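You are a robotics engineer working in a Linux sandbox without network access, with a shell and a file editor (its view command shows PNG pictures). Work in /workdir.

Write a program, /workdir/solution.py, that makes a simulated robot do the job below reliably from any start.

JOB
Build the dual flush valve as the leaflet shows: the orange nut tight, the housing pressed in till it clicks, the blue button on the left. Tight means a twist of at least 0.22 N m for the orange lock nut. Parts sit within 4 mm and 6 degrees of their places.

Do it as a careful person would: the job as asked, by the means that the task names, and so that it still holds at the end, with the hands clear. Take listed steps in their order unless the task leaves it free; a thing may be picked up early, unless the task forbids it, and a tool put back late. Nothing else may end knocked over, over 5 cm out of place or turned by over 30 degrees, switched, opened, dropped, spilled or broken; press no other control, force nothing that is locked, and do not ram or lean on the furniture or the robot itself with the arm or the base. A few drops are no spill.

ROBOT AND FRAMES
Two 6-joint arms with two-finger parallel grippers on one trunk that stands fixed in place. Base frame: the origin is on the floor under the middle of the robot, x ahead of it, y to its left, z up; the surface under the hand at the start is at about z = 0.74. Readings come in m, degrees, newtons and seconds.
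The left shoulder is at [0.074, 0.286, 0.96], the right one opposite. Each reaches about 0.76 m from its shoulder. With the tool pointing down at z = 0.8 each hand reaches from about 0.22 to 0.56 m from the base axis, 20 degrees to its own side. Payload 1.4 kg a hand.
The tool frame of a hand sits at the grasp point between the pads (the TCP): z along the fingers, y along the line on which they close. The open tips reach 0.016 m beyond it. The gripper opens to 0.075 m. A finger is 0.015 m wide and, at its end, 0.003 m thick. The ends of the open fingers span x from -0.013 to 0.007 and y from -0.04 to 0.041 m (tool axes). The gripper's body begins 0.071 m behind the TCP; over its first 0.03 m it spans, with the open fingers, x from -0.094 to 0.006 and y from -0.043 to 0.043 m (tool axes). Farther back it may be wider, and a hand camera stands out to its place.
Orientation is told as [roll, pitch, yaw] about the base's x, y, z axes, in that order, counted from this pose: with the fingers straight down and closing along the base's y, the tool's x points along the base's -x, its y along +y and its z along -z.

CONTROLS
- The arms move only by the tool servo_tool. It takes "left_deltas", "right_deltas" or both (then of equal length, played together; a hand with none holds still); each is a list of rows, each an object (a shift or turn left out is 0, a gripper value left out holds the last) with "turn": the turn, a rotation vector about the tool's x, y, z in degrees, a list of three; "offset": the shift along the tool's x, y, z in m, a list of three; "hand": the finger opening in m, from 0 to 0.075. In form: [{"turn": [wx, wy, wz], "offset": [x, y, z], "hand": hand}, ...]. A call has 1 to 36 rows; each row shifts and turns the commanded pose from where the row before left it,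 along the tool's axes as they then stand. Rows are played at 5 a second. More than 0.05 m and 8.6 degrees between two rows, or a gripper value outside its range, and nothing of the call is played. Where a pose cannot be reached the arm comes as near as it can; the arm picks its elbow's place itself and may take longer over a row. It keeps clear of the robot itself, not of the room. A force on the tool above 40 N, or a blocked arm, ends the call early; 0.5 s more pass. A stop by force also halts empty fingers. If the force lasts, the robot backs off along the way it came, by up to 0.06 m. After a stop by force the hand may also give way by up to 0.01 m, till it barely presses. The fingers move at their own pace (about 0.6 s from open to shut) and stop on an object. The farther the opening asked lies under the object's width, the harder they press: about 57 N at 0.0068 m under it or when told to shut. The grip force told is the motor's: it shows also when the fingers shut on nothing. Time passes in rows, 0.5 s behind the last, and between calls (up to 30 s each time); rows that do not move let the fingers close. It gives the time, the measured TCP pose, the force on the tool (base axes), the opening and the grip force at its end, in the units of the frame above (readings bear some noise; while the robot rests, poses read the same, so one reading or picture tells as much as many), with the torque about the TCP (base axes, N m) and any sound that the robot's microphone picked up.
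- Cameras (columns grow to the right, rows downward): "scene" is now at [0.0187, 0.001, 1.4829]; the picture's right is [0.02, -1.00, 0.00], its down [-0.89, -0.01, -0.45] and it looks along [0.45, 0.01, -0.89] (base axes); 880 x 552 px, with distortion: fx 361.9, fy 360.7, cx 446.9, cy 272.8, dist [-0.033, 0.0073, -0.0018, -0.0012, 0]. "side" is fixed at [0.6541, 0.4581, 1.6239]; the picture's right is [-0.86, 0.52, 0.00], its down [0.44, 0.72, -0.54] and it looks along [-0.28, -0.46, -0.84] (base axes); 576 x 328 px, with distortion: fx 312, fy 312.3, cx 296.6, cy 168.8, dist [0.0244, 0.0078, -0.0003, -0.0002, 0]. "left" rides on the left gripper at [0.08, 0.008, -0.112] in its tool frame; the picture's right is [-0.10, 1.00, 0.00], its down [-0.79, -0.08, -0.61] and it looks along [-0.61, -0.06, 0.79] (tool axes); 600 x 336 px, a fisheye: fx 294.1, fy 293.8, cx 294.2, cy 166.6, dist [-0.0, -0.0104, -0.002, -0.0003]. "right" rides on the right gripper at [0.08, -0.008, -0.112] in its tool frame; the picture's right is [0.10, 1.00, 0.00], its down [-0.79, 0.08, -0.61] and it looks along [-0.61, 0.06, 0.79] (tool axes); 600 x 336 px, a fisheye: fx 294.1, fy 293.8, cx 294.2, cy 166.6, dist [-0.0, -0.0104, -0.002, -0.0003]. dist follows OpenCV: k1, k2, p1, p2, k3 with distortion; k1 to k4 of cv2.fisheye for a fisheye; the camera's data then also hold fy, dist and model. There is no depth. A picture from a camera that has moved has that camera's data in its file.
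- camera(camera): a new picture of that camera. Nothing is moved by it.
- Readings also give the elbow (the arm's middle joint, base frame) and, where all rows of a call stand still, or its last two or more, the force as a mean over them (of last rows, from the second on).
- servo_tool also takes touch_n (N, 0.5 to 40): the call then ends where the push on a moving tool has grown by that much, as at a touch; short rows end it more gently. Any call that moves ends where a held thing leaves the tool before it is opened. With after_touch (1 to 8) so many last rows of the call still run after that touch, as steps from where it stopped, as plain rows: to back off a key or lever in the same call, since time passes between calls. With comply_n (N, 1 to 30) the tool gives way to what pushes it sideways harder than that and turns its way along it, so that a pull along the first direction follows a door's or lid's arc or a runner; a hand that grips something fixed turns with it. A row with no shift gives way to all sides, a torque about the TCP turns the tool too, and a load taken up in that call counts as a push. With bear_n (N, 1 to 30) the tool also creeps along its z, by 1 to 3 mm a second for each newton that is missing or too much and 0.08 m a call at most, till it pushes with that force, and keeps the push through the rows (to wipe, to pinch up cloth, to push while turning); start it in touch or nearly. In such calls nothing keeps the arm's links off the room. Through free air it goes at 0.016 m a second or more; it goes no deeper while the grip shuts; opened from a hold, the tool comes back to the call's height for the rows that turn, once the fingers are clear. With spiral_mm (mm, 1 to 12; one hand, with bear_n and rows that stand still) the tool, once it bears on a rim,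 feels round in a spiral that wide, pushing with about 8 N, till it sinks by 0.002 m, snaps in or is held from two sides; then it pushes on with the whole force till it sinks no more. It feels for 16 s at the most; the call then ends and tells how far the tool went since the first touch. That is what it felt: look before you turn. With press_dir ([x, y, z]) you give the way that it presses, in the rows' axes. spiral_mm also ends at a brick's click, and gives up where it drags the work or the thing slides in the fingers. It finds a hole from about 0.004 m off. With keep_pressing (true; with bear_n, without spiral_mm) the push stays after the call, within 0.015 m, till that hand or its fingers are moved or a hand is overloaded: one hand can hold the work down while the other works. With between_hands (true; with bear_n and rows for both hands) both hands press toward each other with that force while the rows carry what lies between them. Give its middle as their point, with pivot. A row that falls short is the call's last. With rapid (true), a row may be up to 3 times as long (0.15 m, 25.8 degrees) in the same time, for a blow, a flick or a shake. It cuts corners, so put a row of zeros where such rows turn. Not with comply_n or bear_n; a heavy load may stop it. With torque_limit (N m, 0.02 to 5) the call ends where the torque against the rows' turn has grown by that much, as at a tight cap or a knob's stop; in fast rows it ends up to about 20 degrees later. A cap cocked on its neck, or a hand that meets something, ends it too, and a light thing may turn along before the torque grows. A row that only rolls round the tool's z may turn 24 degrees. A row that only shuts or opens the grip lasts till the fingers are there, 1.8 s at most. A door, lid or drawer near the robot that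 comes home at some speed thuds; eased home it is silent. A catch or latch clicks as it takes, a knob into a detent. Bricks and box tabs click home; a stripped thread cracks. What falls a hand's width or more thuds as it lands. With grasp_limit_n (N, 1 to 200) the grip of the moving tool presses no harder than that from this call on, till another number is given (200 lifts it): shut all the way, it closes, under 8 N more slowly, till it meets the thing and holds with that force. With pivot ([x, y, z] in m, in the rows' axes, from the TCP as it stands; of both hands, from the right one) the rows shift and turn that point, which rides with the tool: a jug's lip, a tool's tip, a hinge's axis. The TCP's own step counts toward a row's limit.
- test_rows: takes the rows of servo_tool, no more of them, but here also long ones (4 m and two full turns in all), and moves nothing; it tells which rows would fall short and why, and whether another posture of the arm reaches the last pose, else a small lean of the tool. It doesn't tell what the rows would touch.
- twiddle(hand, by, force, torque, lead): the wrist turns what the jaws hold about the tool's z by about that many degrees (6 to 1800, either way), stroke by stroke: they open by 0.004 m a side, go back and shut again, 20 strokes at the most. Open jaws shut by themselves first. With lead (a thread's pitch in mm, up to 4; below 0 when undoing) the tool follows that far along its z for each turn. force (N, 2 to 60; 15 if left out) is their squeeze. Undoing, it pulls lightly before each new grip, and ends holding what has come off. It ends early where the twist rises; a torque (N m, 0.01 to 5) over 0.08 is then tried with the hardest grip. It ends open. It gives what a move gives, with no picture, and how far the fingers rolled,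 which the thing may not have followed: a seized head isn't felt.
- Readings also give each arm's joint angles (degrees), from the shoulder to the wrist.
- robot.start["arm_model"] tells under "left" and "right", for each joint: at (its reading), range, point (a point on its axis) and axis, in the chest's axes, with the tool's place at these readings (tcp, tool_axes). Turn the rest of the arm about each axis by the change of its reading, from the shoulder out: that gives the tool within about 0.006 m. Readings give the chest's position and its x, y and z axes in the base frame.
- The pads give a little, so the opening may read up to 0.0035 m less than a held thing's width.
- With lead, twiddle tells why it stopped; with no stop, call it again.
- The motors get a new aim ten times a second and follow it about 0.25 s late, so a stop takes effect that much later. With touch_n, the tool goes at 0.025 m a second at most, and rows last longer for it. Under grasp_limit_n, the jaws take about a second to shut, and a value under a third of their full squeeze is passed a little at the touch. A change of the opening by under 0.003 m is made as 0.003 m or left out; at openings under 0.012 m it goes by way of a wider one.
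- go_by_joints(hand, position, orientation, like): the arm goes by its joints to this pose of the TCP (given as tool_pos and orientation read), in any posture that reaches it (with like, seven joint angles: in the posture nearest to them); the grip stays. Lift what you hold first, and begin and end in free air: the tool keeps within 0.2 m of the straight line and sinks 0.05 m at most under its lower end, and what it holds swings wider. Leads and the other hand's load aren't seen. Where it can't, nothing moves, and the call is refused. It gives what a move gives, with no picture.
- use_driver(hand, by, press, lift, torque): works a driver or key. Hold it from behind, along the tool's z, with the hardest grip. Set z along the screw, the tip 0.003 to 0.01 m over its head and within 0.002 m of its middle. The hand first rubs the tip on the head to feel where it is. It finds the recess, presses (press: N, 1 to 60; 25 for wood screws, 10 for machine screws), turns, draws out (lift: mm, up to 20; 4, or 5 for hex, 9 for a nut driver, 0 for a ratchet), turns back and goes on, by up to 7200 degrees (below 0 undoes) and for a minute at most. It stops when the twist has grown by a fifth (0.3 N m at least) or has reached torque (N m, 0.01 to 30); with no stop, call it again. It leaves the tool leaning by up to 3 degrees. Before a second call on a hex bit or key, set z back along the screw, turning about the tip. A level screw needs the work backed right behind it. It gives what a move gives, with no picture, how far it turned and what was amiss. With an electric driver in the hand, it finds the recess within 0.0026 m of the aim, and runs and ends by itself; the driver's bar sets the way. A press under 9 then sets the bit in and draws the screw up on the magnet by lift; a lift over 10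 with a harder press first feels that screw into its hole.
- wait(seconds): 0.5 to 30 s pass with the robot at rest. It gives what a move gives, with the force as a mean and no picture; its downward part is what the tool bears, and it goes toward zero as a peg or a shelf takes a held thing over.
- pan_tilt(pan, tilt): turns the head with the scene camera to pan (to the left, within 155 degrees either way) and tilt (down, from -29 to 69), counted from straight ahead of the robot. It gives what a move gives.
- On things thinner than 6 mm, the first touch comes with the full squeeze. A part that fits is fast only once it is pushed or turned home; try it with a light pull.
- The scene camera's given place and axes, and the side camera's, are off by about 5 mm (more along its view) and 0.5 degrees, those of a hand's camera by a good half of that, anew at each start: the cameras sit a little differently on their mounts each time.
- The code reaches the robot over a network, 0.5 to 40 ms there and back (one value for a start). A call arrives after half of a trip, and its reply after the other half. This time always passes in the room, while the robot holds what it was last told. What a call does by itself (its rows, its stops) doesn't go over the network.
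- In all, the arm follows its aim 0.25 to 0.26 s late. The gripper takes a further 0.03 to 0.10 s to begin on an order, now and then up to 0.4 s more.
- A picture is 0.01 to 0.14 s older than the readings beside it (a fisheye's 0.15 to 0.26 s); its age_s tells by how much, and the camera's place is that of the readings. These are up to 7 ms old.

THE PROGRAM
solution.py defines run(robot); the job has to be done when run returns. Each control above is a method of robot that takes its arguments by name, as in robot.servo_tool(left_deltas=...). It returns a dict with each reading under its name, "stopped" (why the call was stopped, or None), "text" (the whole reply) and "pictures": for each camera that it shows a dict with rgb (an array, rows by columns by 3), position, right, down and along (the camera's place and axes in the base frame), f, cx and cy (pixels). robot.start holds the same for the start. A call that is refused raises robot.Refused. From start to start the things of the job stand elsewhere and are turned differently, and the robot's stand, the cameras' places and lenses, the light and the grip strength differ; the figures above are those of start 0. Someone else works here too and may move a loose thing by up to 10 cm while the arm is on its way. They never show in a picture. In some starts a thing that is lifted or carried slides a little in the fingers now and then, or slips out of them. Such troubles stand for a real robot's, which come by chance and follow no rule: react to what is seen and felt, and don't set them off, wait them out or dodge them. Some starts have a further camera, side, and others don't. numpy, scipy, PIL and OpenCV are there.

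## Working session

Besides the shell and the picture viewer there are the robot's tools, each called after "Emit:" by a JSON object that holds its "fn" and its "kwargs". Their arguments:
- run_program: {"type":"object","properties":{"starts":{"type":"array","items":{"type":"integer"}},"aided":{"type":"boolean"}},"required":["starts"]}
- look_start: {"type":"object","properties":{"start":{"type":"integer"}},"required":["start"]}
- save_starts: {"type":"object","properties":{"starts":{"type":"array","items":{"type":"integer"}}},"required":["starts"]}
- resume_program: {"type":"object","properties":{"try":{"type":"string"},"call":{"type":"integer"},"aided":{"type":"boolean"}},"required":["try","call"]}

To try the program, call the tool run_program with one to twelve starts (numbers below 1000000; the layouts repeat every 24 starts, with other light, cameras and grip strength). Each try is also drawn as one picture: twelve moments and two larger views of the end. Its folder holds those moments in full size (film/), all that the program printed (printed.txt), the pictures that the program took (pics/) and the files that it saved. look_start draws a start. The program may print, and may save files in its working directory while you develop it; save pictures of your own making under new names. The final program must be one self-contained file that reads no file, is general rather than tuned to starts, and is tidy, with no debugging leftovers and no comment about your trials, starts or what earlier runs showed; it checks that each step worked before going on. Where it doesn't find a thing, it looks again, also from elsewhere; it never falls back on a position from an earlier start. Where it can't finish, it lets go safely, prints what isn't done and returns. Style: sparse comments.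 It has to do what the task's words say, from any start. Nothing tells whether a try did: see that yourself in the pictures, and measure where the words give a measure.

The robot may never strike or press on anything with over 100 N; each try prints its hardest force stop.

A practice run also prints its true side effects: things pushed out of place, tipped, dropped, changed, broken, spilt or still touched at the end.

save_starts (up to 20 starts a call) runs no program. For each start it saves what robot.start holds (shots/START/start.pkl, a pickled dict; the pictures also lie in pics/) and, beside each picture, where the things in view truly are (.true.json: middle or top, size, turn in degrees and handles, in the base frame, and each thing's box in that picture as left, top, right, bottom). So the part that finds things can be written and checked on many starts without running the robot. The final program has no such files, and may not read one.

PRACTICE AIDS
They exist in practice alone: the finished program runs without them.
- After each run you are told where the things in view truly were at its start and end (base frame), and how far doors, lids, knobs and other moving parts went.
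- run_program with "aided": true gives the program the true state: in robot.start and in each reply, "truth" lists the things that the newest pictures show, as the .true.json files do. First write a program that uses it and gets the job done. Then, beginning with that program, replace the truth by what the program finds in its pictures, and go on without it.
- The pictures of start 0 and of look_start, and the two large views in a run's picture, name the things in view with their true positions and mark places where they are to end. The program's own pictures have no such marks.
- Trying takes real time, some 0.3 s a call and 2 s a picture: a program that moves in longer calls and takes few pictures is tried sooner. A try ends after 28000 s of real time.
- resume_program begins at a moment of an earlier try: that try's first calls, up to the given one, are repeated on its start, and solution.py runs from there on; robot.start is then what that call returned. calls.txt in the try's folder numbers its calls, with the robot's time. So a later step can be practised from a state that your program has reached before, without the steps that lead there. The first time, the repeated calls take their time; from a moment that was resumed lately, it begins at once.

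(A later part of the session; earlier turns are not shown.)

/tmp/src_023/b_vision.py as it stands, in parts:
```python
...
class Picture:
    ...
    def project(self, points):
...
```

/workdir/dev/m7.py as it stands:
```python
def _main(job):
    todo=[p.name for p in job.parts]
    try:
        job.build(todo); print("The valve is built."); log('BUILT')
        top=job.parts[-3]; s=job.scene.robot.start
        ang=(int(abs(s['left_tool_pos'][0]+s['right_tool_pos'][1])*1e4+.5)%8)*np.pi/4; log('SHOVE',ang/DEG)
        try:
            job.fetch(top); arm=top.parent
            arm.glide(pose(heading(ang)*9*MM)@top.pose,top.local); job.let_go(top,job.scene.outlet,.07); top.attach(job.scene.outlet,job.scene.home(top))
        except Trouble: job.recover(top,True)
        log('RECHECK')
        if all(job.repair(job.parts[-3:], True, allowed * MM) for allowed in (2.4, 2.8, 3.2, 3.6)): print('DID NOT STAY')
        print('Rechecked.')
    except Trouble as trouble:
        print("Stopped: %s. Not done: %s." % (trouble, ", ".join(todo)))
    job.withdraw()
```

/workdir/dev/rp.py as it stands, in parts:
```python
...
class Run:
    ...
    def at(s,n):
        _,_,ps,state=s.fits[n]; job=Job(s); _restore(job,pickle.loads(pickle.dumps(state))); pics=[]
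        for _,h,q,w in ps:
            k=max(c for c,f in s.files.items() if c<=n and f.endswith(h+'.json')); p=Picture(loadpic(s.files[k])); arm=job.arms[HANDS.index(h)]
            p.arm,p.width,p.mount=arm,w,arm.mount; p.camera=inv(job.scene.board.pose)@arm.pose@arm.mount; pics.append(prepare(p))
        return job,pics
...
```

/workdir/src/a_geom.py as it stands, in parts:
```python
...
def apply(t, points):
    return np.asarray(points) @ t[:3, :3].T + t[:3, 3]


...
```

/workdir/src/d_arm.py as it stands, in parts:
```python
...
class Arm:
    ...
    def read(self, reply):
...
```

Emit:
{"fn": "run_program", "kwargs": {"starts": [96,97,98,105,108,110,111,112,115,117,118,119], "aided": true}}

```text
start 96: the program ran to its end; ended at 2510 s after 932 calls; force stops 0; side effects: none; picture: runs/025_start96/film.png
truly, at the start (base frame, m): red valve seal middle [0.522, 0.217, 0.756], turned -24.0 degrees; overflow tube middle [0.288, -0.088, 0.789], turned -33.0 degrees; green valve float middle [0.549, 0.305, 0.756], turned -117.0 degrees; blue valve float middle [0.285, 0.018, 0.764], turned -11.0 degrees; float cage middle [0.465, 0.117, 0.79], turned 109.0 degrees; bridge leg middle [0.475, -0.26, 0.817], turned -90.0 degrees; bridge leg middle [0.475, -0.32, 0.817], turned -90.0 degrees; valve bridge middle [0.315, -0.318, 0.754], turned 38.0 degrees; blue push button middle [0.504, -0.145, 0.773], turned -117.0 degrees; green push button middle [0.554, -0.257, 0.764], turned 40.0 degrees; orange lock nut middle [0.395, 0.221, 0.758], turned 107.0 degrees; button housing middle [0.336, -0.212, 0.761], turned 22.0 degrees; flush valve outlet middle [0.41, -0.02, 0.784], turned -90.0 degrees; black work board middle [0.39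, -0.02, 0.757], turned -90.0 degrees
truly, at the end (base frame, m): red valve seal middle [0.41, -0.02, 0.787], turned -52.0 degrees; overflow tube middle [0.41, -0.02, 0.835], turned -12.0 degrees; green valve float middle [0.55, 0.305, 0.756], turned -118.0 degrees; blue valve float middle [0.285, 0.018, 0.764], turned -11.0 degrees; float cage middle [0.465, 0.117, 0.79], turned 108.0 degrees; bridge leg middle [0.475, -0.26, 0.817], turned -90.0 degrees; bridge leg middle [0.475, -0.32, 0.817], turned -90.0 degrees; valve bridge middle [0.315, -0.318, 0.754], turned 38.0 degrees; blue push button middle [0.504, -0.145, 0.773], turned -117.0 degrees; green push button middle [0.554, -0.257, 0.764], turned 40.0 degrees; orange lock nut middle [0.395, 0.221, 0.758], turned 107.0 degrees; button housing middle [0.336, -0.212, 0.761], turned 22.0 degrees; flush valve outlet middle [0.41, -0.02, 0.784], turned -90.0 degrees; black work board middle [0.39, -0.02, 0.757], turned -90.0 degrees
The green float: there is no way to grip it.
The green float: the right arm was held up: no room.
The green float: the right arm was held up: no room.
The green float: the right arm was held up: no room.
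The green float: the right arm was held up: no room.
The green float: the right arm was held up: no room.
The green float: the right arm was held up: no room.
The green float: there is no way to grip it.
The green float: the right arm was held up: no room.
Stopped: the green float could not be finished. Not done: green float, blue float, cage, orange nut, left leg, right leg, bridge, button housing, blue button, green button.

start 97: the program ran to its end; ended at 2197 s after 1062 calls; force stops 0; side effects: none; picture: runs/025_start97/film.png
truly, at the start (base frame, m): red valve seal middle [0.308, 0.068, 0.756], turned 22.0 degrees; overflow tube middle [0.353, 0.353, 0.789], turned -34.0 degrees; green valve float middle [0.478, 0.384, 0.759], turned 19.0 degrees; blue valve float middle [0.245, 0.148, 0.764], turned 178.0 degrees; float cage middle [0.373, 0.254, 0.79], turned 97.0 degrees; bridge leg middle [0.475, -0.21, 0.817], turned -90.0 degrees; bridge leg middle [0.475, -0.27, 0.817], turned -90.0 degrees; valve bridge middle [0.277, -0.103, 0.754], turned -68.0 degrees; blue push button middle [0.491, -0.101, 0.773], turned -179.0 degrees; green push button middle [0.525, -0.278, 0.773], turned -26.0 degrees; orange lock nut middle [0.469, 0.268, 0.758], turned 124.0 degrees; button housing middle [0.405, -0.343, 0.761], turned -72.0 degrees; flush valve outlet middle [0.41, 0.03, 0.784], turned -90.0 degrees; black work board middle [0.39, 0.03, 0.757], turned -90.0 degrees; valve leaflet middle [0.68, 0.113, 0.873], turned -94.0 degrees
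truly, at the end (base frame, m): red valve seal middle [0.411, 0.03, 0.787], turned 8.0 degrees; overflow tube middle [0.41, 0.03, 0.835], turned -81.0 degrees; green valve float middle [0.409, 0.03, 0.811], turned 36.0 degrees; blue valve float middle [0.409, 0.03, 0.836], turned 133.0 degrees; float cage middle [0.41, 0.03, 0.826], turned 59.0 degrees; bridge leg middle [0.41, 0.075, 0.836], turned -28.0 degrees; bridge leg middle [0.41, -0.015, 0.836], turned -45.0 degrees; valve bridge middle [0.41, 0.03, 0.895], turned -90.0 degrees; blue push button middle [0.41, 0.044, 0.903], turned 180.0 degrees; green push button middle [0.41, 0.016, 0.903], turned 90.0 degrees; orange lock nut middle [0.41, 0.03, 0.782], turned 95.0 degrees; button housing middle [0.41, 0.03, 0.905], turned 90.0 degrees; flush valve outlet middle [0.41, 0.03, 0.784], turned -90.0 degrees; black work board middle [0.39, 0.03, 0.757], turned -90.0 degrees
The nut is tight: 0.46 N m beyond the idle twist.
The green button: it is not where it was.
The valve is built.
Rechecked.

start 98: the program ran to its end; ended at 2894 s after 1711 calls; force stops 0; side effects: none; picture: runs/025_start98/film.png
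truly, at the start (base frame, m): red valve seal middle [0.413, -0.048, 0.756], turned -43.0 degrees; overflow tube middle [0.637, 0.251, 0.789], turned 30.0 degrees; green valve float middle [0.394, 0.227, 0.759], turned 167.0 degrees; blue valve float middle [0.396, 0.358, 0.764], turned 15.0 degrees; float cage middle [0.611, 0.143, 0.79], turned -128.0 degrees; bridge leg middle [0.575, -0.26, 0.817], turned -90.0 degrees; bridge leg middle [0.575, -0.32, 0.817], turned -90.0 degrees; valve bridge middle [0.365, 0.064, 0.754], turned -45.0 degrees; blue push button middle [0.514, -0.139, 0.773], turned 63.0 degrees; green push button middle [0.463, -0.193, 0.773], turned -34.0 degrees; orange lock nut middle [0.484, 0.376, 0.757], turned 51.0 degrees; button housing middle [0.388, -0.175, 0.761], turned -57.0 degrees; black work board middle [0.49, -0.02, 0.757], turned -90.0 degrees; flush valve outlet middle [0.51, -0.02, 0.784], turned -90.0 degrees
truly, at the end (base frame, m): red valve seal middle [0.51, -0.02, 0.787], turned -32.0 degrees; overflow tube middle [0.51, -0.021, 0.835], turned 8.0 degrees; green valve float middle [0.51, -0.02, 0.811], turned 150.0 degrees; blue valve float middle [0.511, -0.021, 0.836], turned -31.0 degrees; float cage middle [0.51, -0.02, 0.826], turned -175.0 degrees; bridge leg middle [0.511, 0.025, 0.836], turned -90.0 degrees; bridge leg middle [0.51, -0.065, 0.836], turned -57.0 degrees; valve bridge middle [0.51, -0.021, 0.896], turned -91.0 degrees; blue push button middle [0.511, -0.006, 0.903], turned -1.0 degrees; green push button middle [0.51, -0.035, 0.903], turned -92.0 degrees; orange lock nut middle [0.51, -0.02, 0.782], turned -16.0 degrees; button housing middle [0.51, -0.021, 0.905], turned -91.0 degrees
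The nut is tight: 0.56 N m beyond the idle twist.
The button housing: it does not go in.
The valve is built.
Rechecked.

start 105: the program ran to its end; ended at 2243 s after 1128 calls; force stops 0; side effects: none; picture: runs/025_start105/film.png
truly, at the start (base frame, m): red valve seal middle [0.316, -0.092, 0.756], turned -19.0 degrees; overflow tube middle [0.261, -0.18, 0.789], turned -58.0 degrees; green valve float middle [0.267, 0.128, 0.759], turned -102.0 degrees; blue valve float middle [0.294, 0.067, 0.764], turned -100.0 degrees; float cage middle [0.381, 0.256, 0.79], turned -118.0 degrees; bridge leg middle [0.475, -0.31, 0.817], turned -90.0 degrees; bridge leg middle [0.475, -0.37, 0.817], turned -90.0 degrees; valve bridge middle [0.418, -0.265, 0.754], turned 81.0 degrees; blue push button middle [0.528, -0.131, 0.773], turned 94.0 degrees; green push button middle [0.528, -0.201, 0.773], turned 147.0 degrees; orange lock nut middle [0.479, 0.236, 0.758], turned 139.0 degrees; button housing middle [0.395, -0.383, 0.761], turned -13.0 degrees; flush valve outlet middle [0.41, -0.07, 0.784], turned -90.0 degrees; black work board middle [0.39, -0.07, 0.757], turned -90.0 degrees; valve leaflet middle [0.666, 0.021, 0.873], turned -87.0 degrees
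truly, at the end (base frame, m): red valve seal middle [0.41, -0.07, 0.787], turned -10.0 degrees; overflow tube middle [0.41, -0.07, 0.835], turned -59.0 degrees; green valve float middle [0.409, -0.07, 0.811], turned -148.0 degrees; blue valve float middle [0.41, -0.07, 0.836], turned -132.0 degrees; float cage middle [0.41, -0.07, 0.826], turned -156.0 degrees; bridge leg middle [0.41, -0.025, 0.836], turned -11.0 degrees; bridge leg middle [0.409, -0.115, 0.836], turned -59.0 degrees; valve bridge middle [0.41, -0.07, 0.895], turned 90.0 degrees; blue push button middle [0.41, -0.056, 0.903], turned 88.0 degrees; green push button middle [0.41, -0.084, 0.903], turned 180.0 degrees; orange lock nut middle [0.41, -0.07, 0.782], turned 89.0 degrees; button housing middle [0.41, -0.07, 0.905], turned 90.0 degrees; flush valve outlet middle [0.41, -0.07, 0.784], turned -90.0 degrees; black work board middle [0.39, -0.07, 0.757], turned -90.0 degrees
The red seal: the way is out of reach.
The nut is tight: 0.44 N m beyond the idle twist.
The valve is built.
Rechecked.

start 108: the program ran to its end; ended at 1918 s after 923 calls; force stops 0; side effects: none; picture: runs/025_start108/film.png
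truly, at the start (base frame, m): red valve seal middle [0.373, -0.076, 0.756], turned -84.0 degrees; overflow tube middle [0.307, -0.11, 0.789], turned 131.0 degrees; green valve float middle [0.34, 0.081, 0.759], turned 161.0 degrees; blue valve float middle [0.519, 0.317, 0.764], turned -155.0 degrees; float cage middle [0.572, 0.006, 0.79], turned 32.0 degrees; bridge leg middle [0.525, -0.21, 0.817], turned -90.0 degrees; bridge leg middle [0.525, -0.27, 0.817], turned -90.0 degrees; valve bridge middle [0.443, -0.261, 0.754], turned -108.0 degrees; blue push button middle [0.483, -0.093, 0.773], turned -52.0 degrees; green push button middle [0.585, -0.112, 0.773], turned -46.0 degrees; orange lock nut middle [0.43, 0.23, 0.758], turned -61.0 degrees; button housing middle [0.415, -0.144, 0.761], turned 88.0 degrees; flush valve outlet middle [0.46, 0.03, 0.784], turned -90.0 degrees; black work board middle [0.44, 0.03, 0.757], turned -90.0 degrees
truly, at the end (base frame, m): red valve seal middle [0.46, 0.03, 0.787], turned -62.0 degrees; overflow tube middle [0.46, 0.03, 0.835], turned 162.0 degrees; green valve float middle [0.46, 0.031, 0.811], turned 174.0 degrees; blue valve float middle [0.46, 0.031, 0.836], turned 174.0 degrees; float cage middle [0.46, 0.03, 0.826], turned 28.0 degrees; bridge leg middle [0.461, 0.075, 0.836], turned -34.0 degrees; bridge leg middle [0.46, -0.015, 0.836], turned -57.0 degrees; valve bridge middle [0.46, 0.029, 0.895], turned -91.0 degrees; blue push button middle [0.461, 0.044, 0.903], turned -1.0 degrees; green push button middle [0.461, 0.015, 0.903], turned -1.0 degrees; orange lock nut middle [0.46, 0.03, 0.782], turned -80.0 degrees; button housing middle [0.46, 0.029, 0.905], turned 89.0 degrees; flush valve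 outlet middle [0.46, 0.03, 0.784], turned -90.0 degrees
The nut is tight: 0.54 N m beyond the idle twist.
The valve is built.
Rechecked.

start 110: the program ran to its end; ended at 3201 s after 1927 calls; force stops 0; side effects: none; picture: runs/025_start110/film.png
truly, at the start (base frame, m): red valve seal middle [0.523, 0.02, 0.756], turned -49.0 degrees; overflow tube middle [0.369, 0.211, 0.789], turned -4.0 degrees; green valve float middle [0.395, 0.147, 0.759], turned 34.0 degrees; blue valve float middle [0.296, 0.363, 0.764], turned 10.0 degrees; float cage middle [0.442, 0.415, 0.79], turned -89.0 degrees; bridge leg middle [0.475, -0.21, 0.817], turned -90.0 degrees; bridge leg middle [0.475, -0.27, 0.817], turned -90.0 degrees; valve bridge middle [0.386, -0.099, 0.754], turned -180.0 degrees; blue push button middle [0.53, -0.085, 0.773], turned -76.0 degrees; green push button middle [0.52, -0.152, 0.773], turned 106.0 degrees; orange lock nut middle [0.514, 0.248, 0.758], turned 144.0 degrees; button housing middle [0.399, -0.247, 0.761], turned -124.0 degrees; flush valve outlet middle [0.41, 0.03, 0.784], turned -90.0 degrees; black work board middle [0.39, 0.03, 0.757], turned -90.0 degrees; valve leaflet middle [0.69, -0.069, 0.873], turned -94.0 degrees
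truly, at the end (base frame, m): red valve seal middle [0.411, 0.03, 0.787], turned -48.0 degrees; overflow tube middle [0.41, 0.03, 0.835], turned -17.0 degrees; green valve float middle [0.411, 0.03, 0.811], turned 17.0 degrees; blue valve float middle [0.411, 0.03, 0.836], turned -64.0 degrees; float cage middle [0.411, 0.03, 0.826], turned -138.0 degrees; bridge leg middle [0.411, 0.075, 0.836], turned -31.0 degrees; bridge leg middle [0.41, -0.015, 0.836], turned -58.0 degrees; valve bridge middle [0.41, 0.03, 0.895], turned -90.0 degrees; blue push button middle [0.41, 0.044, 0.903], turned 0.0 degrees; green push button middle [0.41, 0.016, 0.903], turned -180.0 degrees; orange lock nut middle [0.411, 0.03, 0.782], turned 98.0 degrees; button housing middle [0.41, 0.03, 0.905], turned -90.0 degrees; flush valve outlet middle [0.411, 0.03, 0.784], turned -90.0 degrees; black work board middle [0.39, 0.03, 0.757], turned -90.0 degrees
The orange nut: it is not where it was.
The nut is tight: 0.54 N m beyond the idle twist.
The button housing: it does not go in.
The button housing: it does not go in.
The valve is built.
Rechecked.

start 111: the program ran to its end; ended at 2028 s after 982 calls; force stops 0; side effects: none; picture: runs/025_start111/film.png
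truly, at the start (base frame, m): red valve seal middle [0.352, 0.301, 0.756], turned 89.0 degrees; overflow tube middle [0.465, 0.405, 0.789], turned -42.0 degrees; green valve float middle [0.352, 0.439, 0.759], turned -10.0 degrees; blue valve float middle [0.408, 0.335, 0.764], turned 93.0 degrees; float cage middle [0.567, 0.069, 0.79], turned 81.0 degrees; bridge leg middle [0.525, -0.16, 0.817], turned -90.0 degrees; bridge leg middle [0.525, -0.22, 0.817], turned -90.0 degrees; valve bridge middle [0.329, 0.03, 0.754], turned 130.0 degrees; blue push button middle [0.542, -0.007, 0.773], turned 100.0 degrees; green push button middle [0.525, -0.06, 0.773], turned -120.0 degrees; orange lock nut middle [0.584, 0.41, 0.758], turned -130.0 degrees; button housing middle [0.328, -0.168, 0.761], turned 19.0 degrees; flush valve outlet middle [0.46, 0.08, 0.784], turned -90.0 degrees; black work board middle [0.44, 0.08, 0.757], turned -90.0 degrees
truly, at the end (base frame, m): red valve seal middle [0.461, 0.079, 0.787], turned 58.0 degrees; overflow tube middle [0.46, 0.079, 0.835], turned -88.0 degrees; green valve float middle [0.461, 0.08, 0.811], turned -67.0 degrees; blue valve float middle [0.461, 0.08, 0.836], turned 59.0 degrees; float cage middle [0.461, 0.08, 0.826], turned 78.0 degrees; bridge leg middle [0.461, 0.125, 0.836], turned -75.0 degrees; bridge leg middle [0.461, 0.035, 0.836], turned -57.0 degrees; valve bridge middle [0.461, 0.08, 0.895], turned 90.0 degrees; blue push button middle [0.461, 0.094, 0.903], turned 89.0 degrees; green push button middle [0.461, 0.065, 0.903], turned -179.0 degrees; orange lock nut middle [0.461, 0.08, 0.782], turned -179.0 degrees; button housing middle [0.461, 0.08, 0.905], turned 90.0 degrees; flush valve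 outlet middle [0.461, 0.08, 0.784], turned -90.0 degrees; black work board middle [0.441, 0.08, 0.757], turned -90.0 degrees
The nut is tight: 0.46 N m beyond the idle twist.
The valve is built.
Rechecked.

start 112: the program ran to its end; ended at 2405 s after 1309 calls; force stops 0; side effects: none; picture: runs/025_start112/film.png
truly, at the start (base frame, m): red valve seal middle [0.318, -0.002, 0.756], turned -177.0 degrees; overflow tube middle [0.405, 0.239, 0.789], turned -175.0 degrees; green valve float middle [0.3, 0.176, 0.759], turned 127.0 degrees; blue valve float middle [0.575, 0.325, 0.764], turned 81.0 degrees; float cage middle [0.554, 0.229, 0.79], turned -179.0 degrees; bridge leg middle [0.525, -0.26, 0.817], turned -90.0 degrees; bridge leg middle [0.525, -0.32, 0.817], turned -90.0 degrees; valve bridge middle [0.335, -0.158, 0.754], turned 28.0 degrees; blue push button middle [0.548, -0.094, 0.773], turned 36.0 degrees; green push button middle [0.586, -0.196, 0.773], turned 91.0 degrees; orange lock nut middle [0.472, 0.338, 0.758], turned 140.0 degrees; button housing middle [0.337, -0.287, 0.761], turned -46.0 degrees; flush valve outlet middle [0.46, -0.02, 0.784], turned -90.0 degrees; black work board middle [0.44, -0.02, 0.757], turned -90.0 degrees
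truly, at the end (base frame, m): red valve seal middle [0.46, -0.019, 0.787], turned -169.0 degrees; overflow tube middle [0.461, -0.019, 0.835], turned 155.0 degrees; green valve float middle [0.46, -0.02, 0.811], turned 129.0 degrees; blue valve float middle [0.461, -0.02, 0.836], turned 49.0 degrees; float cage middle [0.461, -0.02, 0.826], turned 148.0 degrees; bridge leg middle [0.461, 0.025, 0.836], turned -33.0 degrees; bridge leg middle [0.461, -0.065, 0.836], turned -61.0 degrees; valve bridge middle [0.46, -0.02, 0.895], turned 90.0 degrees; blue push button middle [0.46, -0.006, 0.903], turned 0.0 degrees; green push button middle [0.46, -0.034, 0.903], turned 180.0 degrees; orange lock nut middle [0.46, -0.02, 0.782], turned 88.0 degrees; button housing middle [0.46, -0.02, 0.905], turned 90.0 degrees
The nut is tight: 0.45 N m beyond the idle twist.
The bridge: it is not in its place.
The valve is built.
Rechecked.

start 115: the program ran to its end; ended at 2078 s after 1005 calls; force stops 0; side effects: none; picture: runs/025_start115/film.png
truly, at the start (base frame, m): red valve seal middle [0.365, -0.019, 0.756], turned -61.0 degrees; overflow tube middle [0.384, 0.289, 0.789], turned -106.0 degrees; green valve float middle [0.504, 0.27, 0.759], turned 139.0 degrees; blue valve float middle [0.622, 0.108, 0.764], turned 122.0 degrees; float cage middle [0.464, 0.407, 0.79], turned 143.0 degrees; bridge leg middle [0.575, -0.21, 0.817], turned -90.0 degrees; bridge leg middle [0.575, -0.27, 0.817], turned -90.0 degrees; valve bridge middle [0.507, 0.154, 0.754], turned -174.0 degrees; blue push button middle [0.6, -0.076, 0.773], turned -36.0 degrees; green push button middle [0.495, -0.127, 0.773], turned 153.0 degrees; orange lock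 nut middle [0.621, 0.333, 0.758], turned -27.0 degrees; button housing middle [0.381, -0.104, 0.761], turned -13.0 degrees; black work board middle [0.49, 0.03, 0.757], turned -90.0 degrees; flush valve outlet middle [0.51, 0.03, 0.784], turned -90.0 degrees
truly, at the end (base frame, m): red valve seal middle [0.51, 0.029, 0.787], turned -45.0 degrees; overflow tube middle [0.51, 0.03, 0.835], turned -137.0 degrees; green valve float middle [0.51, 0.03, 0.811], turned 110.0 degrees; blue valve float middle [0.51, 0.03, 0.836], turned 107.0 degrees; float cage middle [0.511, 0.03, 0.826], turned 104.0 degrees; bridge leg middle [0.511, 0.075, 0.836], turned -107.0 degrees; bridge leg middle [0.51, -0.015, 0.836], turned -59.0 degrees; valve bridge middle [0.51, 0.029, 0.895], turned 90.0 degrees; blue push button middle [0.51, 0.043, 0.903], turned -91.0 degrees; green push button middle [0.51, 0.015, 0.903], turned 89.0 degrees; orange lock nut middle [0.51, 0.03, 0.782], turned -65.0 degrees; button housing middle [0.51, 0.029, 0.905], turned -91.0 degrees
The nut is tight: 0.57 N m beyond the idle twist.
The valve is built.
Rechecked.

start 117: the program ran to its end; ended at 2153 s after 1073 calls; force stops 0; side effects: none; picture: runs/025_start117/film.png
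truly, at the start (base frame, m): red valve seal middle [0.246, 0.118, 0.756], turned 79.0 degrees; overflow tube middle [0.259, -0.034, 0.789], turned 92.0 degrees; green valve float middle [0.537, 0.365, 0.759], turned -99.0 degrees; blue valve float middle [0.29, 0.058, 0.764], turned -114.0 degrees; float cage middle [0.421, 0.261, 0.79], turned -118.0 degrees; bridge leg middle [0.475, -0.21, 0.817], turned -90.0 degrees; bridge leg middle [0.475, -0.27, 0.817], turned -90.0 degrees; valve bridge middle [0.351, -0.155, 0.754], turned -144.0 degrees; blue push button middle [0.535, -0.049, 0.773], turned -47.0 degrees; green push button middle [0.53, -0.104, 0.773], turned -129.0 degrees; orange lock nut middle [0.512, 0.266, 0.758], turned 120.0 degrees; button housing middle [0.323, -0.251, 0.761], turned -176.0 degrees; flush valve outlet middle [0.41, 0.03, 0.784], turned -90.0 degrees; black work board middle [0.39, 0.03, 0.757], turned -90.0 degrees
truly, at the end (base frame, m): red valve seal middle [0.41, 0.029, 0.787], turned 46.0 degrees; overflow tube middle [0.41, 0.03, 0.835], turned 104.0 degrees; green valve float middle [0.41, 0.03, 0.811], turned -162.0 degrees; blue valve float middle [0.41, 0.03, 0.836], turned -93.0 degrees; float cage middle [0.411, 0.03, 0.826], turned 178.0 degrees; bridge leg middle [0.41, 0.075, 0.836], turned -31.0 degrees; bridge leg middle [0.41, -0.015, 0.836], turned -45.0 degrees; valve bridge middle [0.41, 0.03, 0.895], turned -90.0 degrees; blue push button middle [0.41, 0.044, 0.903], turned -91.0 degrees; green push button middle [0.41, 0.015, 0.903], turned -90.0 degrees; orange lock nut middle [0.41, 0.03, 0.782], turned 71.0 degrees; button housing middle [0.41, 0.03, 0.905], turned -90.0 degrees; flush valve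 outlet middle [0.41, 0.03, 0.784], turned -90.0 degrees; black work board middle [0.39, 0.03, 0.757], turned -90.0 degrees
The cage: it is not where it was.
The nut is tight: 0.57 N m beyond the idle twist.
The button housing: it cannot be set in as it is held.
The valve is built.
Rechecked.

start 118: the program ran to its end; ended at 1816 s after 865 calls; force stops 0; side effects: none; picture: runs/025_start118/film.png
truly, at the start (base frame, m): red valve seal middle [0.496, 0.124, 0.756], turned -60.0 degrees; overflow tube middle [0.26, -0.107, 0.789], turned 5.0 degrees; green valve float middle [0.496, -0.027, 0.759], turned 93.0 degrees; blue valve float middle [0.314, -0.005, 0.764], turned -128.0 degrees; float cage middle [0.42, 0.189, 0.79], turned -55.0 degrees; bridge leg middle [0.475, -0.31, 0.817], turned -90.0 degrees; bridge leg middle [0.475, -0.37, 0.817], turned -90.0 degrees; valve bridge middle [0.372, -0.401, 0.754], turned 22.0 degrees; blue push button middle [0.537, -0.153, 0.773], turned 44.0 degrees; green push button middle [0.518, -0.205, 0.773], turned -49.0 degrees; orange lock nut middle [0.5, 0.245, 0.758], turned -4.0 degrees; button housing middle [0.345, -0.236, 0.761], turned -35.0 degrees; flush valve outlet middle [0.41, -0.07, 0.784], turned -90.0 degrees; black work board middle [0.39, -0.07, 0.757], turned -90.0 degrees; valve leaflet middle [0.701, -0.009, 0.873], turned -84.0 degrees
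truly, at the end (base frame, m): red valve seal middle [0.41, -0.071, 0.787], turned -88.0 degrees; overflow tube middle [0.411, -0.07, 0.835], turned 5.0 degrees; green valve float middle [0.41, -0.07, 0.811], turned 76.0 degrees; blue valve float middle [0.41, -0.07, 0.836], turned -139.0 degrees; float cage middle [0.41, -0.071, 0.826], turned -91.0 degrees; bridge leg middle [0.41, -0.025, 0.836], turned -15.0 degrees; bridge leg middle [0.409, -0.115, 0.836], turned -46.0 degrees; valve bridge middle [0.41, -0.07, 0.895], turned 89.0 degrees; blue push button middle [0.41, -0.056, 0.903], turned -1.0 degrees; green push button middle [0.41, -0.084, 0.903], turned 0.0 degrees; orange lock nut middle [0.41, -0.07, 0.782], turned -49.0 degrees; button housing middle [0.41, -0.07, 0.905], turned 89.0 degrees; flush valve outlet middle [0.41, -0.07, 0.784], turned -90.0 degrees; black work board middle [0.39, -0.07, 0.757], turned -90.0 degrees
The nut is tight: 0.49 N m beyond the idle twist.
The valve is built.
Rechecked.

start 119: the program ran to its end; ended at 2259 s after 1094 calls; force stops 0; side effects: none; picture: runs/025_start119/film.png
truly, at the start (base frame, m): red valve seal middle [0.313, 0.083, 0.756], turned -176.0 degrees; overflow tube middle [0.251, -0.096, 0.789], turned -37.0 degrees; green valve float middle [0.258, 0.214, 0.759], turned -37.0 degrees; blue valve float middle [0.224, 0.146, 0.76], turned -165.0 degrees; float cage middle [0.456, 0.209, 0.79], turned -23.0 degrees; bridge leg middle [0.475, -0.21, 0.817], turned -90.0 degrees; bridge leg middle [0.475, -0.27, 0.817], turned -90.0 degrees; valve bridge middle [0.484, -0.328, 0.754], turned -17.0 degrees; blue push button middle [0.529, -0.051, 0.773], turned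 159.0 degrees; green push button middle [0.435, -0.114, 0.773], turned -109.0 degrees; orange lock nut middle [0.39, 0.352, 0.758], turned -37.0 degrees; button housing middle [0.308, -0.206, 0.761], turned 73.0 degrees; flush valve outlet middle [0.41, 0.03, 0.784], turned -90.0 degrees; black work board middle [0.39, 0.03, 0.757], turned -90.0 degrees; valve leaflet middle [0.683, 0.099, 0.873], turned -82.0 degrees
truly, at the end (base frame, m): red valve seal middle [0.41, 0.029, 0.787], turned 168.0 degrees; overflow tube middle [0.41, 0.03, 0.835], turned -44.0 degrees; green valve float middle [0.411, 0.031, 0.811], turned -33.0 degrees; blue valve float middle [0.41, 0.031, 0.836], turned 78.0 degrees; float cage middle [0.41, 0.03, 0.826], turned -61.0 degrees; bridge leg middle [0.41, 0.075, 0.836], turned -31.0 degrees; bridge leg middle [0.41, -0.015, 0.836], turned -59.0 degrees; valve bridge middle [0.41, 0.031, 0.895], turned 90.0 degrees; blue push button middle [0.411, 0.045, 0.903], turned 180.0 degrees; green push button middle [0.411, 0.016, 0.903], turned -90.0 degrees; orange lock nut middle [0.41, 0.03, 0.782], turned -96.0 degrees; button housing middle [0.411, 0.031, 0.905], turned 90.0 degrees; flush valve outlet middle [0.41, 0.03, 0.784], turned -90.0 degrees; black work board middle [0.39, 0.03, 0.757], turned -90.0 degrees
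The green float: the right arm was held up: no room.
The green float: the right arm was held up: no room.
The green float: it is not where it was.
The nut is tight: 0.56 N m beyond the idle twist.
The bridge: it is not in its place.
The valve is built.
Rechecked.
```

```bash
cd /workdir
grep -n "TROUBLE\|REPLY\|RESET\|SURVEY\|FETCH\|PICK\|green float" runs/025_start96/log.txt | cut -c1-260 | head -50
```

```text
7:  10   20s SURVEY
29:  36   86s   search green float 0 0.16 [149. 327.  -1.] 0.07 [ 147. -242.    8.] 2s
30:  36   86s   search green float 90 0.26 [124. 327.  17.] 0.15 [123. 326.  17.] 7s
39:  36   86s     green float [120.3 336.2  18.5  22.3 -52.5 -86.8] true mid [139. 325.   7.] tilt 23 yaw -117.0 err [-14.8   2.1  10.5]
52:  36   86s FETCH red seal
53:  36   86s PICK red seal left [[0.52 0.22 0.78] az -15 t 20] 0.0240 0.0380
163: 131  268s FETCH overflow tube
164: 131  268s PICK overflow tube left [[ 0.29 -0.09  0.81] az -60 t 10] 0.0200 0.0340
237: 194  367s INSTALL green float 
239: 194  367s FETCH green float
240: 194  367s LOSE green float
241: 194  367s TROUBLE there is no way to grip it
242: 194  367s RECOVER green float 
246: 196  404s INSTALL green float 
247: 196  404s SURVEY
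268: 239  522s   search green float 0 0.18 [149. 329.  -2.] 0.08 [147. 336.  -1.] 1s
269: 239  522s   search green float 90 0.14 [129. 323.  16.] 0.12 [127. 325.  18.] 1s
272: 239  522s     green float None
282: 239  522s SURVEY
294: 263  597s REPLY None right hand out of reach, approached as far as the arm can: row 24 (row 24: the arm would meet the robot's body; short by 0.005 m and 1.0 degrees)
295: 264  597s RESET right
296: 264  598s TROUBLE the right arm was held up: no room
297: 264  598s RECOVER green float 
300: 265  602s INSTALL green float 
301: 265  602s SURVEY
322: 308  715s   search green float 0 0.21 [149. 327.  -1.] 0.18 [150. 332.  -3.] 2s
323: 308  715s   search green float 90 0.24 [129. 324.  14.] 0.24 [124. 327.  17.] 4s
326: 308  715s     green float None
336: 308  715s SURVEY
357: 350  835s   search green float 0 0.16 [150. 329.  -2.] 0.08 [147. 336.  -1.] 1s
358: 350  835s   search green float 90 0.13 [128. 323.  17.] 0.12 [127. 324.  18.] 1s
361: 350  835s     green float None
371: 350  835s SURVEY
383: 374  910s REPLY None right hand out of reach, approached as far as the arm can: row 24 (row 24: the arm would meet the robot's body; short by 0.004 m and 1.0 degrees)
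384: 375  910s RESET right
385: 375  911s TROUBLE the right arm was held up: no room
386: 375  911s RECOVER green float 
389: 376  915s INSTALL green float 
390: 376  915s SURVEY
411: 419 1029s   search green float 0 0.16 [146. 327.   1.] 0.13 [148. 336.  -3.] 1s
412: 419 1029s   search green float 90 0.26 [125. 326.  17.] 0.25 [129. 323.  16.] 2s
415: 419 1029s     green float None
425: 419 1029s SURVEY
446: 461 1149s   search green float 0 0.18 [149. 329.  -2.] 0.14 [147. 336.  -1.] 1s
447: 461 1149s   search green float 90 0.16 [123. 328.  17.] 0.13 [127. 323.  17.] 1s
450: 461 1149s     green float None
460: 461 1149s SURVEY
472: 485 1224s REPLY None right hand out of reach, approached as far as the arm can: row 24 (row 24: the arm would meet the robot's body; short by 0.005 m and 1.0 degrees)
473: 486 1224s RESET right
474: 486 1225s TROUBLE the right arm was held up: no room
```

```bash
cd /workdir; cat src/f_find.py; cat dev/t7.py; cat dev/rp.py
```

```text
# ---------------------------------------------------------------- finding loose parts

TILE = 40 * MM
TILES = [np.array([x, y, 0]) * TILE for x in np.arange(-6, 5) + 0.25 for y in np.arange(-13, 14)]
SPOTS = np.array([(x, y, 0) for x in np.arange(-4.5, 5) for y in np.arange(-4.5, 5)]) * TILE / 10
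BOARD_MIDDLE, BOARD_HALF = np.array([MAT_X, 0]) * MM, np.array([0.150, 0.390])


def ground(points):
    """The height of table, board or outlet plate under these points, in the board's frame."""
    on_board, on_plate = (np.abs(points[..., :2] - BOARD_MIDDLE) < BOARD_HALF), np.abs(points[..., :2]) < (0.055, 0.075)
    return np.where(on_board.all(-1), STRIP[2] * MM * on_plate.all(-1), TABLE_Z - BOARD_Z)


def resting(shape, turn, spots):
    """The spots raised so that the shape, turned so, stands on the ground there."""
    skin = shape.skin @ turn.T
    skin = skin[skin[:, 2] < skin[:, 2].min() + 10 * MM]
    return spots + UP * ((ground(spots[:, None] + skin) - skin[:, 2]).max(1) - spots[:, 2])[:, None]


def tints(picture):
    """Masks of the colours that parts have, judged against the mat."""
    mat = np.array([(x, y, 0) for x in np.arange(-0.14, 0.11, 0.02) for y in np.arange(-0.36, 0.37, 0.02)])
    pixels = picture.project(apply(inv(picture.camera), mat))
    seen = picture.colours(pixels)[picture.shows(pixels, picture.clear)]
    level = np.percentile(seen, 40, axis=0) + 1 if len(seen) > 20 else np.array([46.0, 42.0, 38.0])
    rgb = picture.rgb * (level.mean() / level) + 6
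    r, g, b = np.moveaxis(rgb, 2, 0)
    grey = rgb.min(2) > 0.74 * rgb.max(2)
    return {"red": (r > 2.2 * g) & (r > 2.2 * b), "orange": (r > 1.4 * g) & (r > 2.3 * b) & (g > 1.3 * b),
            "green": (g > 1.3 * r) & (g > 1.3 * b), "blue": (b > 1.5 * r) & (b > 1.25 * g),
            "grey": grey, "pale": grey & (g > 1.7 * level.mean())}


def edge_maps(picture):
    """For eight directions, how much more of an edge than usual runs near each pixel."""
    dx, dy = (cv2.Sobel(picture.rgb, cv2.CV_32F, *order) / 8 for order in ((1, 0), (0, 1)))
    floor, whole = 2.5 + 0.03 * picture.rgb.mean(2), np.sqrt((dx ** 2 + dy ** 2).sum(2))
    v, u = np.indices(whole.shape, np.float32)
    maps = []
    for c, s in zip(np.cos(np.arange(8) * np.pi / 8).tolist(), np.sin(np.arange(8) * np.pi / 8).tolist()):
        size = np.linalg.norm(c * dx + s * dy, axis=2)
        beside = np.maximum(*(cv2.remap(size, u + k * c, v + k * s, cv2.INTER_LINEAR) for k in (-1, 1)))
        edge = np.maximum(size - floor, 0) / (size + floor) * (size >= beside) * (size > 0.9 * whole)
        edge = cv2.GaussianBlur(cv2.dilate(np.sqrt(edge), np.ones((3, 3), np.uint8)), (0, 0), 0.8)
        maps.append(edge - 0.7 * cv2.blur(edge, (25, 25)) - 0.1)
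    return np.array(maps, np.float16)


def prepare(picture):
    """Marks what the picture shows beside its own gripper, and in which colours."""
    v, u = np.mgrid[1:picture.free.shape[0]:3, 1:picture.free.shape[1]:3]
    far = apply(picture.mount, picture.rays(np.c_[u.ravel(), v.ravel()]))
    hidden = gripper_solid(round(picture.width / MM)).hides(picture.mount[:3, 3], far, 2 * MM).reshape(u.shape)
    picture.clear = picture.free * (1 - cv2.resize(hidden.astype(np.uint8), picture.free.shape[::-1]))
    picture.tints = {name: cv2.dilate(mask.astype(np.uint8), np.ones((2, 2), np.uint8)) * picture.clear
                     for name, mask in tints(picture).items()}
    return picture


def border(middle, half, heights):
    corners = np.array([(1, 1), (-1, 1), (-1, -1), (1, -1), (1, 1)]) * half + middle
    rim = np.vstack([np.linspace(a, b, 1000) for a, b in zip(corners, corners[1:])])
    return np.vstack([np.c_[rim, np.full(len(rim), z)] for z in heights])


def mask_known(picture, known):
    """Leaves out the edges of the board and of other known things, which could pass for a part's."""
    points = [border(BOARD_MIDDLE, BOARD_HALF, np.linspace(TABLE_Z - BOARD_Z, 0, 4))]
    for shape, place in known:
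        if shape.edges:
            eye = (inv(place) @ picture.camera)[:3, 3]
            rows = shape.outline(eye)
            points.append(apply(place, rows[~shape.hides(eye, rows[:, :3], -0.25 * MM), :3]))
    marks = np.zeros_like(picture.clear)
    marks[pixel_index(picture, picture.project(apply(inv(picture.camera), np.vstack(points))))] = 1
    picture.inner = picture.clear * (1 - cv2.dilate(marks, np.ones((7, 7), np.uint8)))
    picture.edges = edge_maps(picture) if picture.edges is None else picture.edges


@lru_cache(None)
def template(shape, direction):
    """Some of the shape's edge points, and as many a little farther along, as seen from that direction."""
    eye = shape.middle + 0.35 * unit(np.array(direction, float))
    rows = shape.outline(eye)
    rows = rows[~shape.hides(eye, rows[:, :3], -0.25 * MM)]
    rows = rows[np.linspace(0, len(rows) - 1, min(len(rows), 80)).astype(int)]
    return np.vstack([rows[:, :3], rows[:, :3] + 1e-4 * rows[:, 3:6], shape.core]), len(rows)


def pixel_index(picture, pixels):
    height, width = picture.free.shape
    return np.clip(pixels[..., 1] + 0.5, 0, height - 1).astype(int), np.clip(pixels[..., 0] + 0.5, 0, width - 1).astype(int)


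def tint_share(part, pictures, place):
    """The share of the part's material that has its colour, if it stands at this place."""
    hits = seen = 0
    for picture in pictures:
        index = pixel_index(picture, picture.project(apply(inv(picture.camera) @ place, part.shape.core)))
        hits, seen = hits + picture.tints[part.tint][index].sum(), seen + picture.clear[index].sum()
    return hits / (seen + 1)


def trust(fit, part):
    """How well edges and colour show the part where the fit has laid it."""
    hits = seen = 1
    for term in fit.terms:
        if term.thing is part:
            pixels, keep = term.in_view(part.shape.core, fit.x)
            mask = term.picture.tints["grey" if part.tint == "pale" else part.tint]
            hits, seen = hits + mask[pixel_index(term.picture, pixels[keep])].sum(), seen + keep.sum()
    return fit.backing(part) * (0.3 + 0.7 * hits / seen) * min(fit.count(part) / 30, 1)


def views_of(pictures, point, most=5):
    """The pictures that show this point from nearest."""
    views = []
    for picture in pictures:
        seen = apply(inv(picture.camera), point)
        if np.linalg.norm(seen) < 0.55 and picture.shows(picture.project(seen), picture.clear):
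            views.append((np.linalg.norm(seen), len(views), picture))
    return [view[2] for view in sorted(views)[:most]]


def attitudes(part, tile, rest):
    """The ways in which the part may lie so on this tile."""
    beyond = np.abs(tile[:2] - BOARD_MIDDLE) - BOARD_HALF
    edge = np.eye(3)[beyond.argmax()] * np.sign(tile[beyond.argmax()])
    leans = [0, 11, 22] if abs(beyond.max()) < 0.6 * TILE + 15 * MM else [0]
    period = 2 * np.pi / (part.symmetry if abs(rest[2, 2]) > 0.99 else 1)
    yaws = np.linspace(0, period, int(period * part.shape.radius / (7 * MM)) + 1, endpoint=False)
    return [rot(np.cross(UP, edge) * lean * DEG) @ rot(UP * yaw) @ rest for yaw, lean in product(yaws, leans)]


def scan(part, tile, turn, views):
    """The spot on a tile at which the part, turned so, matches best."""
    spots = resting(part.shape, turn, tile + SPOTS - turn @ part.shape.middle)
    base, score = pose(spots.mean(0), turn), 0
    for picture in views:
        seen = inv(picture.camera) @ base
        points, n = template(part.shape, tuple(np.rint(5 * unit(inv(seen)[:3, 3] - part.shape.middle))))
        pixels = picture.project(apply(seen, points))
        along = pixels[n:2 * n] - pixels[:n]
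        bins = np.rint(np.arctan2(along[:, 0], -along[:, 1]) * 8 / np.pi).astype(int) % 8
        middles = picture.project(apply(inv(picture.camera), np.vstack([base[:3, 3], spots]) + turn @ part.shape.middle))
        shifts = (middles[1:] - middles[0])[:, None]
        index = pixel_index(picture, pixels[:n] + shifts)
        score += (picture.edges[(bins, *index)] * picture.inner[index]).mean(1, dtype=float)
        index = pixel_index(picture, pixels[2 * n:] + shifts)
        score += 0.3 * (picture.tints[part.tint][index] - 0.8 * picture.clear[index]).mean(1)
    return score.max() / (len(views) + 1), pose(spots[score.argmax()], turn)


def refine(part, place, pictures, known, grounded=True):
    """The pose near place that fits best, and how convincing it is."""
    def seen(i, at):
        return lambda x: inv(views[i].camera @ pose(x[6 + 3 * i:][:3])) @ at(x)

    def here(x):
        return nudge(place, x[:6])

    views = views_of(pictures, apply(place, part.shape.middle))
    if not views:
        return 0.0, place
    terms = [Term(picture, part.shape, seen(i, here), [(s, seen(i, lambda x, t=t: t), MM) for s, t in known],
                  picture.inner, thing=part) for i, picture in enumerate(views)]
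    sizes = spread(place @ pose(part.shape.middle), (3, 3, 3, 5, 5, 5), place[:3, 3])
    fit = Fit(terms, block_diag(sizes, np.eye(3 * len(views)) * 0.8 * MM), 50)
    found = here(fit.x)
    afloat = grounded * abs(resting(part.shape, found[:3, :3], found[None, :3, 3])[0, 2] - found[2, 3])
    weight = fit.count(part) / (fit.count(part) + 40) / (1 + (afloat / (12 * MM)) ** 2)
    return fit.backing(part) * tint_share(part, views, found) * weight, found


def overlaps(shape, place, known):
    core = apply(place, shape.core)
    return any((other.distance(apply(inv(at), core)) < 0).mean() > 0.15 for other, at in known)


def search(part, pictures, known, rest):
    """Scores and places, in the board's frame, where the part may lie so; known lists the other things."""
    guesses = []
    for tile in TILES:
        views = views_of(pictures, tile + 10 * MM * UP, 4)
        column = (tile + 1.5 * SPOTS)[:, None] + np.outer(np.linspace(-6, 22, 5) * MM, UP)
        votes = [p.tints[part.tint][pixel_index(p, p.project(apply(inv(p.camera), column)))] for p in views]
        if views and (np.mean(votes, axis=0) > 0.6).sum() > 5:
            guesses += [scan(part, tile, turn, views) for turn in attitudes(part, tile, rest)]
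    tried, results = [], []
    for _, place in sorted(guesses, key=lambda guess: -guess[0])[:200]:
        ends = apply(place, part.shape.middle + np.outer([-1, 1], part.shape.middle * UP))
        if all(np.abs(ends - other).max() > 9 * MM for other in tried) and not overlaps(part.shape, place, known):
            tried.append(ends)
            results.append(refine(part, place, pictures, known))
            if len(tried) == 6:
                break
    return results
"""t7.py RUN k [fell]: replay the k-th survey (0-based) through identify."""
exec(open('/workdir/dev/rp.py').read())
name,k=sys.argv[1],int(sys.argv[2]); R=Run(name); L=open(R.d+'/log.txt').read().split('\n')
i0=[i for i,l in enumerate(L) if 'SURVEY' in l][k]; a=int(L[i0].split()[0]); end=int([l for l in L[i0:] if 'search' in l][0].split()[0])
pics=[]
for n in [n for n in R.fits if a<=n<=end]: job,p=R.at(n); pics+=p
_search=search
def search(part,pictures,known,rest):
    t=time.time(); r=_search(part,pictures,known,rest)
    print('   ',part.name,'%.0f'%(lean_of(pose(r=rest))/DEG),*['%.2f %s t%.0f'%(s,(apply(p,part.shape.middle)/MM).round(0),lean_of(p)/DEG) for s,p in sorted(r,key=lambda x:-x[0])[:3]],'%.0fs'%(time.time()-t),flush=True); return r
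want=[p for p in job.parts if not p.parent]
if len(sys.argv)>3:
    for p in want: p.fell=True
job.identify(pics,want[0] if k else None)
for p in want: print(p.name,p.parent and rel(job,p))
"""Offline replay: Run('021_start11').at(51) -> job, pictures (state after that fit)."""
exec(open('/workdir/dev/vis.py').read())
from PIL import Image
_src=open('/workdir/dev/debug.py').read(); _S={}
exec(_src[_src.index('def _state(j)'):_src.index('def _check(')])
def loadpic(f):
    x=json.load(open(f)); x['rgb']=np.array(Image.open(f[:-5]+'.png').convert('RGB')); return x
def rel(job,p):
    t=inv(job.scene.outlet.pose)@p.pose
    return np.r_[t[:3,3]/MM,t[:2,2]/DEG,yaw_of(t)/DEG].round(1)
class Run:
    start=pickle.load(open('/workdir/shots/0/start.pkl','rb'))
    def __init__(s,name):
        s.d='/workdir/runs/'+name; s.rec=pickle.load(open(s.d+'/rec.pkl','rb'))
        calls=[int(l.split()[0]) for l in open(s.d+'/calls.txt') if 'camera' in l]
        files=sorted((f for f in glob.glob(s.d+'/pics/*.json') if '/000_' not in f and 'true' not in f),key=lambda f:int(f.split('/')[-1].split('_')[0]))
        s.files=dict(zip(calls,files)); s.fits={r[1]:r for r in s.rec if r[0]=='fit' and r[2]}
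    def at(s,n):
        _,_,ps,state=s.fits[n]; job=Job(s); _restore(job,pickle.loads(pickle.dumps(state))); pics=[]
        for _,h,q,w in ps:
            k=max(c for c,f in s.files.items() if c<=n and f.endswith(h+'.json')); p=Picture(loadpic(s.files[k])); arm=job.arms[HANDS.index(h)]
            p.arm,p.width,p.mount=arm,w,arm.mount; p.camera=inv(job.scene.board.pose)@arm.pose@arm.mount; pics.append(prepare(p))
        return job,pics
    def cmds(s,a,b):
        for r in s.rec:
            if r[0]=='cmd' and a<=r[1]<=b: print(r[1],r[2][0],'aim',(r[3]/DEG).round(1),'q',(r[4]/DEG).round(1),'F',r[5],'w %.1f'%(r[7]/MM))
def show(fit,thing,pic,w=120,h=100,sc=5,dots=True):
    ts=[t for t in fit.terms if t.picture is pic and t.thing is thing]; t=ts[0]
    u,v=pic.project(apply(t.place(fit.x),t.shape.middle))
    if not dots: t=Term(pic,t.shape,lambda x:pose((0,0,-1))); ts=[t]
    return draw(ts,fit.x,sc,(u,v,w,h))[::-1,::-1]
```

```bash
cd /workdir; ls runs/025_start96/pics | head -12; ls runs/025_start96/pics | wc -l; sed -n 282,296p runs/025_start96/log.txt | cut -c1-150; grep -n "REPLY" runs/025_start119/log.txt | cut -c1-250; sed -n 262,266p runs/025_start96/calls.txt | cut -c1-300
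```

```text
000_left.json
000_left.png
000_right.json
000_right.png
000_scene.json
000_scene.png
000_side.json
000_side.png
006_left.json
006_left.png
008_left.json
008_left.png
806
 239  522s SURVEY
 241  535s   fit l B389/0.78 O464/0.59 z 1.1 zp 0.0
 243  540s   fit l B203/0.88 O362/0.66 z 1.4 zp 0.0
 245  543s   fit l B420/0.78 O474/0.71 z 0.5 zp 0.0
 247  547s   fit l B400/0.79 O456/0.67 z 0.9 zp 0.0
 249  552s   fit l B471/0.77 O435/0.72 z 0.6 zp 0.0
 251  557s   fit l B377/0.77 O416/0.59 z 1.3 zp 0.0
 253  562s   fit l B281/0.81 O273/0.71 z 1.0 zp 0.0
 255  567s   fit l B169/0.85 O464/0.61 z 1.0 zp 0.0
 257  572s   fit l B185/0.82 O456/0.72 z 0.6 zp 0.0
 259  579s   fit l B400/0.80 O433/0.65 z 1.1 zp 0.0
 262  592s   fit r B174/0.84 O480/0.67 z 0.8 zp 0.0
 263  597s REPLY None right hand out of reach, approached as far as the arm can: row 24 (row 24: the arm would meet the robot's body; short by 0.005 m
 264  597s RESET right
 264  598s TROUBLE the right arm was held up: no room
215: 166  345s REPLY None right hand out of reach, approached as far as the arm can: row 10 (row 10: the arm would meet the other arm; short by 0.004 m and 1.0 degrees)
225: 169  349s REPLY None right hand out of reach, approached as far as the arm can: row 1 (row 1: the arm would meet the other arm; short by 0.005 m and 2.0 degrees)
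1197: 926 1892s REPLY None heard: snap
262 591.6 s camera
263 597.3 s servo_tool
264 598.0 s go_by_joints
265 601.7 s servo_tool
266 606.5 s servo_tool
```

```bash
cd /workdir; cat > /tmp/v1.py <<'EOF'
exec(open('/workdir/dev/rp.py').read())
R=Run('025_start96'); ims=[]
for n in [n for n in R.fits if 10<=n<=36 or 196<=n<=239]:
    job,p=R.at(n)
    for pic in p:
        pt=apply(inv(pic.camera),np.array([.139,.325,.007]))
        u,v=pic.project(pt)
        if np.linalg.norm(pt)<.55 and 0<u<600 and 0<v<336:
            print(n,pic.arm.hand,round(np.linalg.norm(pt),2),int(u),int(v))
            im=cv2.copyMakeBorder(np.asarray(pic.data['rgb']),40,40,40,40,cv2.BORDER_CONSTANT)[int(v):int(v)+80,int(u):int(u)+80]
            ims.append(cv2.resize(im,None,fx=4,fy=4,interpolation=cv2.INTER_CUBIC))
while len(ims)%4: ims.append(ims[0]*0)
cv2.imwrite('/tmp/v1.png',np.vstack([np.hstack(ims[i:i+4]) for i in range(0,len(ims),4)])[...,::-1])
EOF
python /tmp/v1.py; sed -n 205,228p runs/025_start119/log.txt | cut -c1-170
```

```text
12 left 0.39 509 0
16 left 0.48 333 165
18 left 0.39 385 97
20 left 0.51 295 206
199 left 0.52 522 102
203 left 0.48 302 170
205 left 0.42 359 126
207 left 0.51 226 175
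209 left 0.42 496 60
213 left 0.48 480 108
215 left 0.37 175 82
 162  335s   glide right miss [ 0.3  0.6  2.5  0.2 -0.2  0. ]  F [-8.  -7.6 -1.3] push 
 164  335s   RECONSIDER overflow tube 0.48 False
 164  335s   fit l B346/0.68 O468/0.64 r B121/0.77 O355/0.68 z 1.0 zp 0.3
 164  335s        overflow tube 406/0.48/0.48 [ 0.3 -0.3 45.7  0.1  0.  -0. ] true mid [ 0.  0. 86.] tilt 0 yaw -44.0 err [ 0.4 -0.3 -0.3]
 164  335s DONE overflow tube [ 0.3 -0.3 45.8  0.1  0.  -0. ] off 0.5 true mid [ 0.  0. 86.] tilt 0 yaw -44.0 err [ 0.4 -0.3 -0.2] cpu 102 real 725
 164  335s CHECKPOINT
 164  335s INSTALL green float 
 164  335s REPAIR  
 164  335s FETCH green float
 164  335s PICK green float right [[0.26 0.21 0.77] az 75 t 20] 0.0350 0.0490
 166  345s REPLY None right hand out of reach, approached as far as the arm can: row 10 (row 10: the arm would meet the other arm; short by 0.004 m and 1.0 degrees)
 167  345s RESET right
 167  346s TROUBLE the right arm was held up: no room
 167  346s RECOVER green float 
 168  348s   glide right miss [-0.1  0.9  0.4  0.1 -0.   0. ]  F [ -3.7 -11.5  -1.6] push 
 168  348s CHECKPOINT
 168  348s INSTALL green float 
 168  348s REPAIR  
 168  348s FETCH green float
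 168  348s PICK green float right [[0.26 0.21 0.77] az 105 t 20] 0.0350 0.0490
 169  349s REPLY None right hand out of reach, approached as far as the arm can: row 1 (row 1: the arm would meet the other arm; short by 0.005 m and 2.0 degrees)
 170  349s RESET right
 170  350s TROUBLE the right arm was held up: no room
 170  350s RECOVER green float 
```

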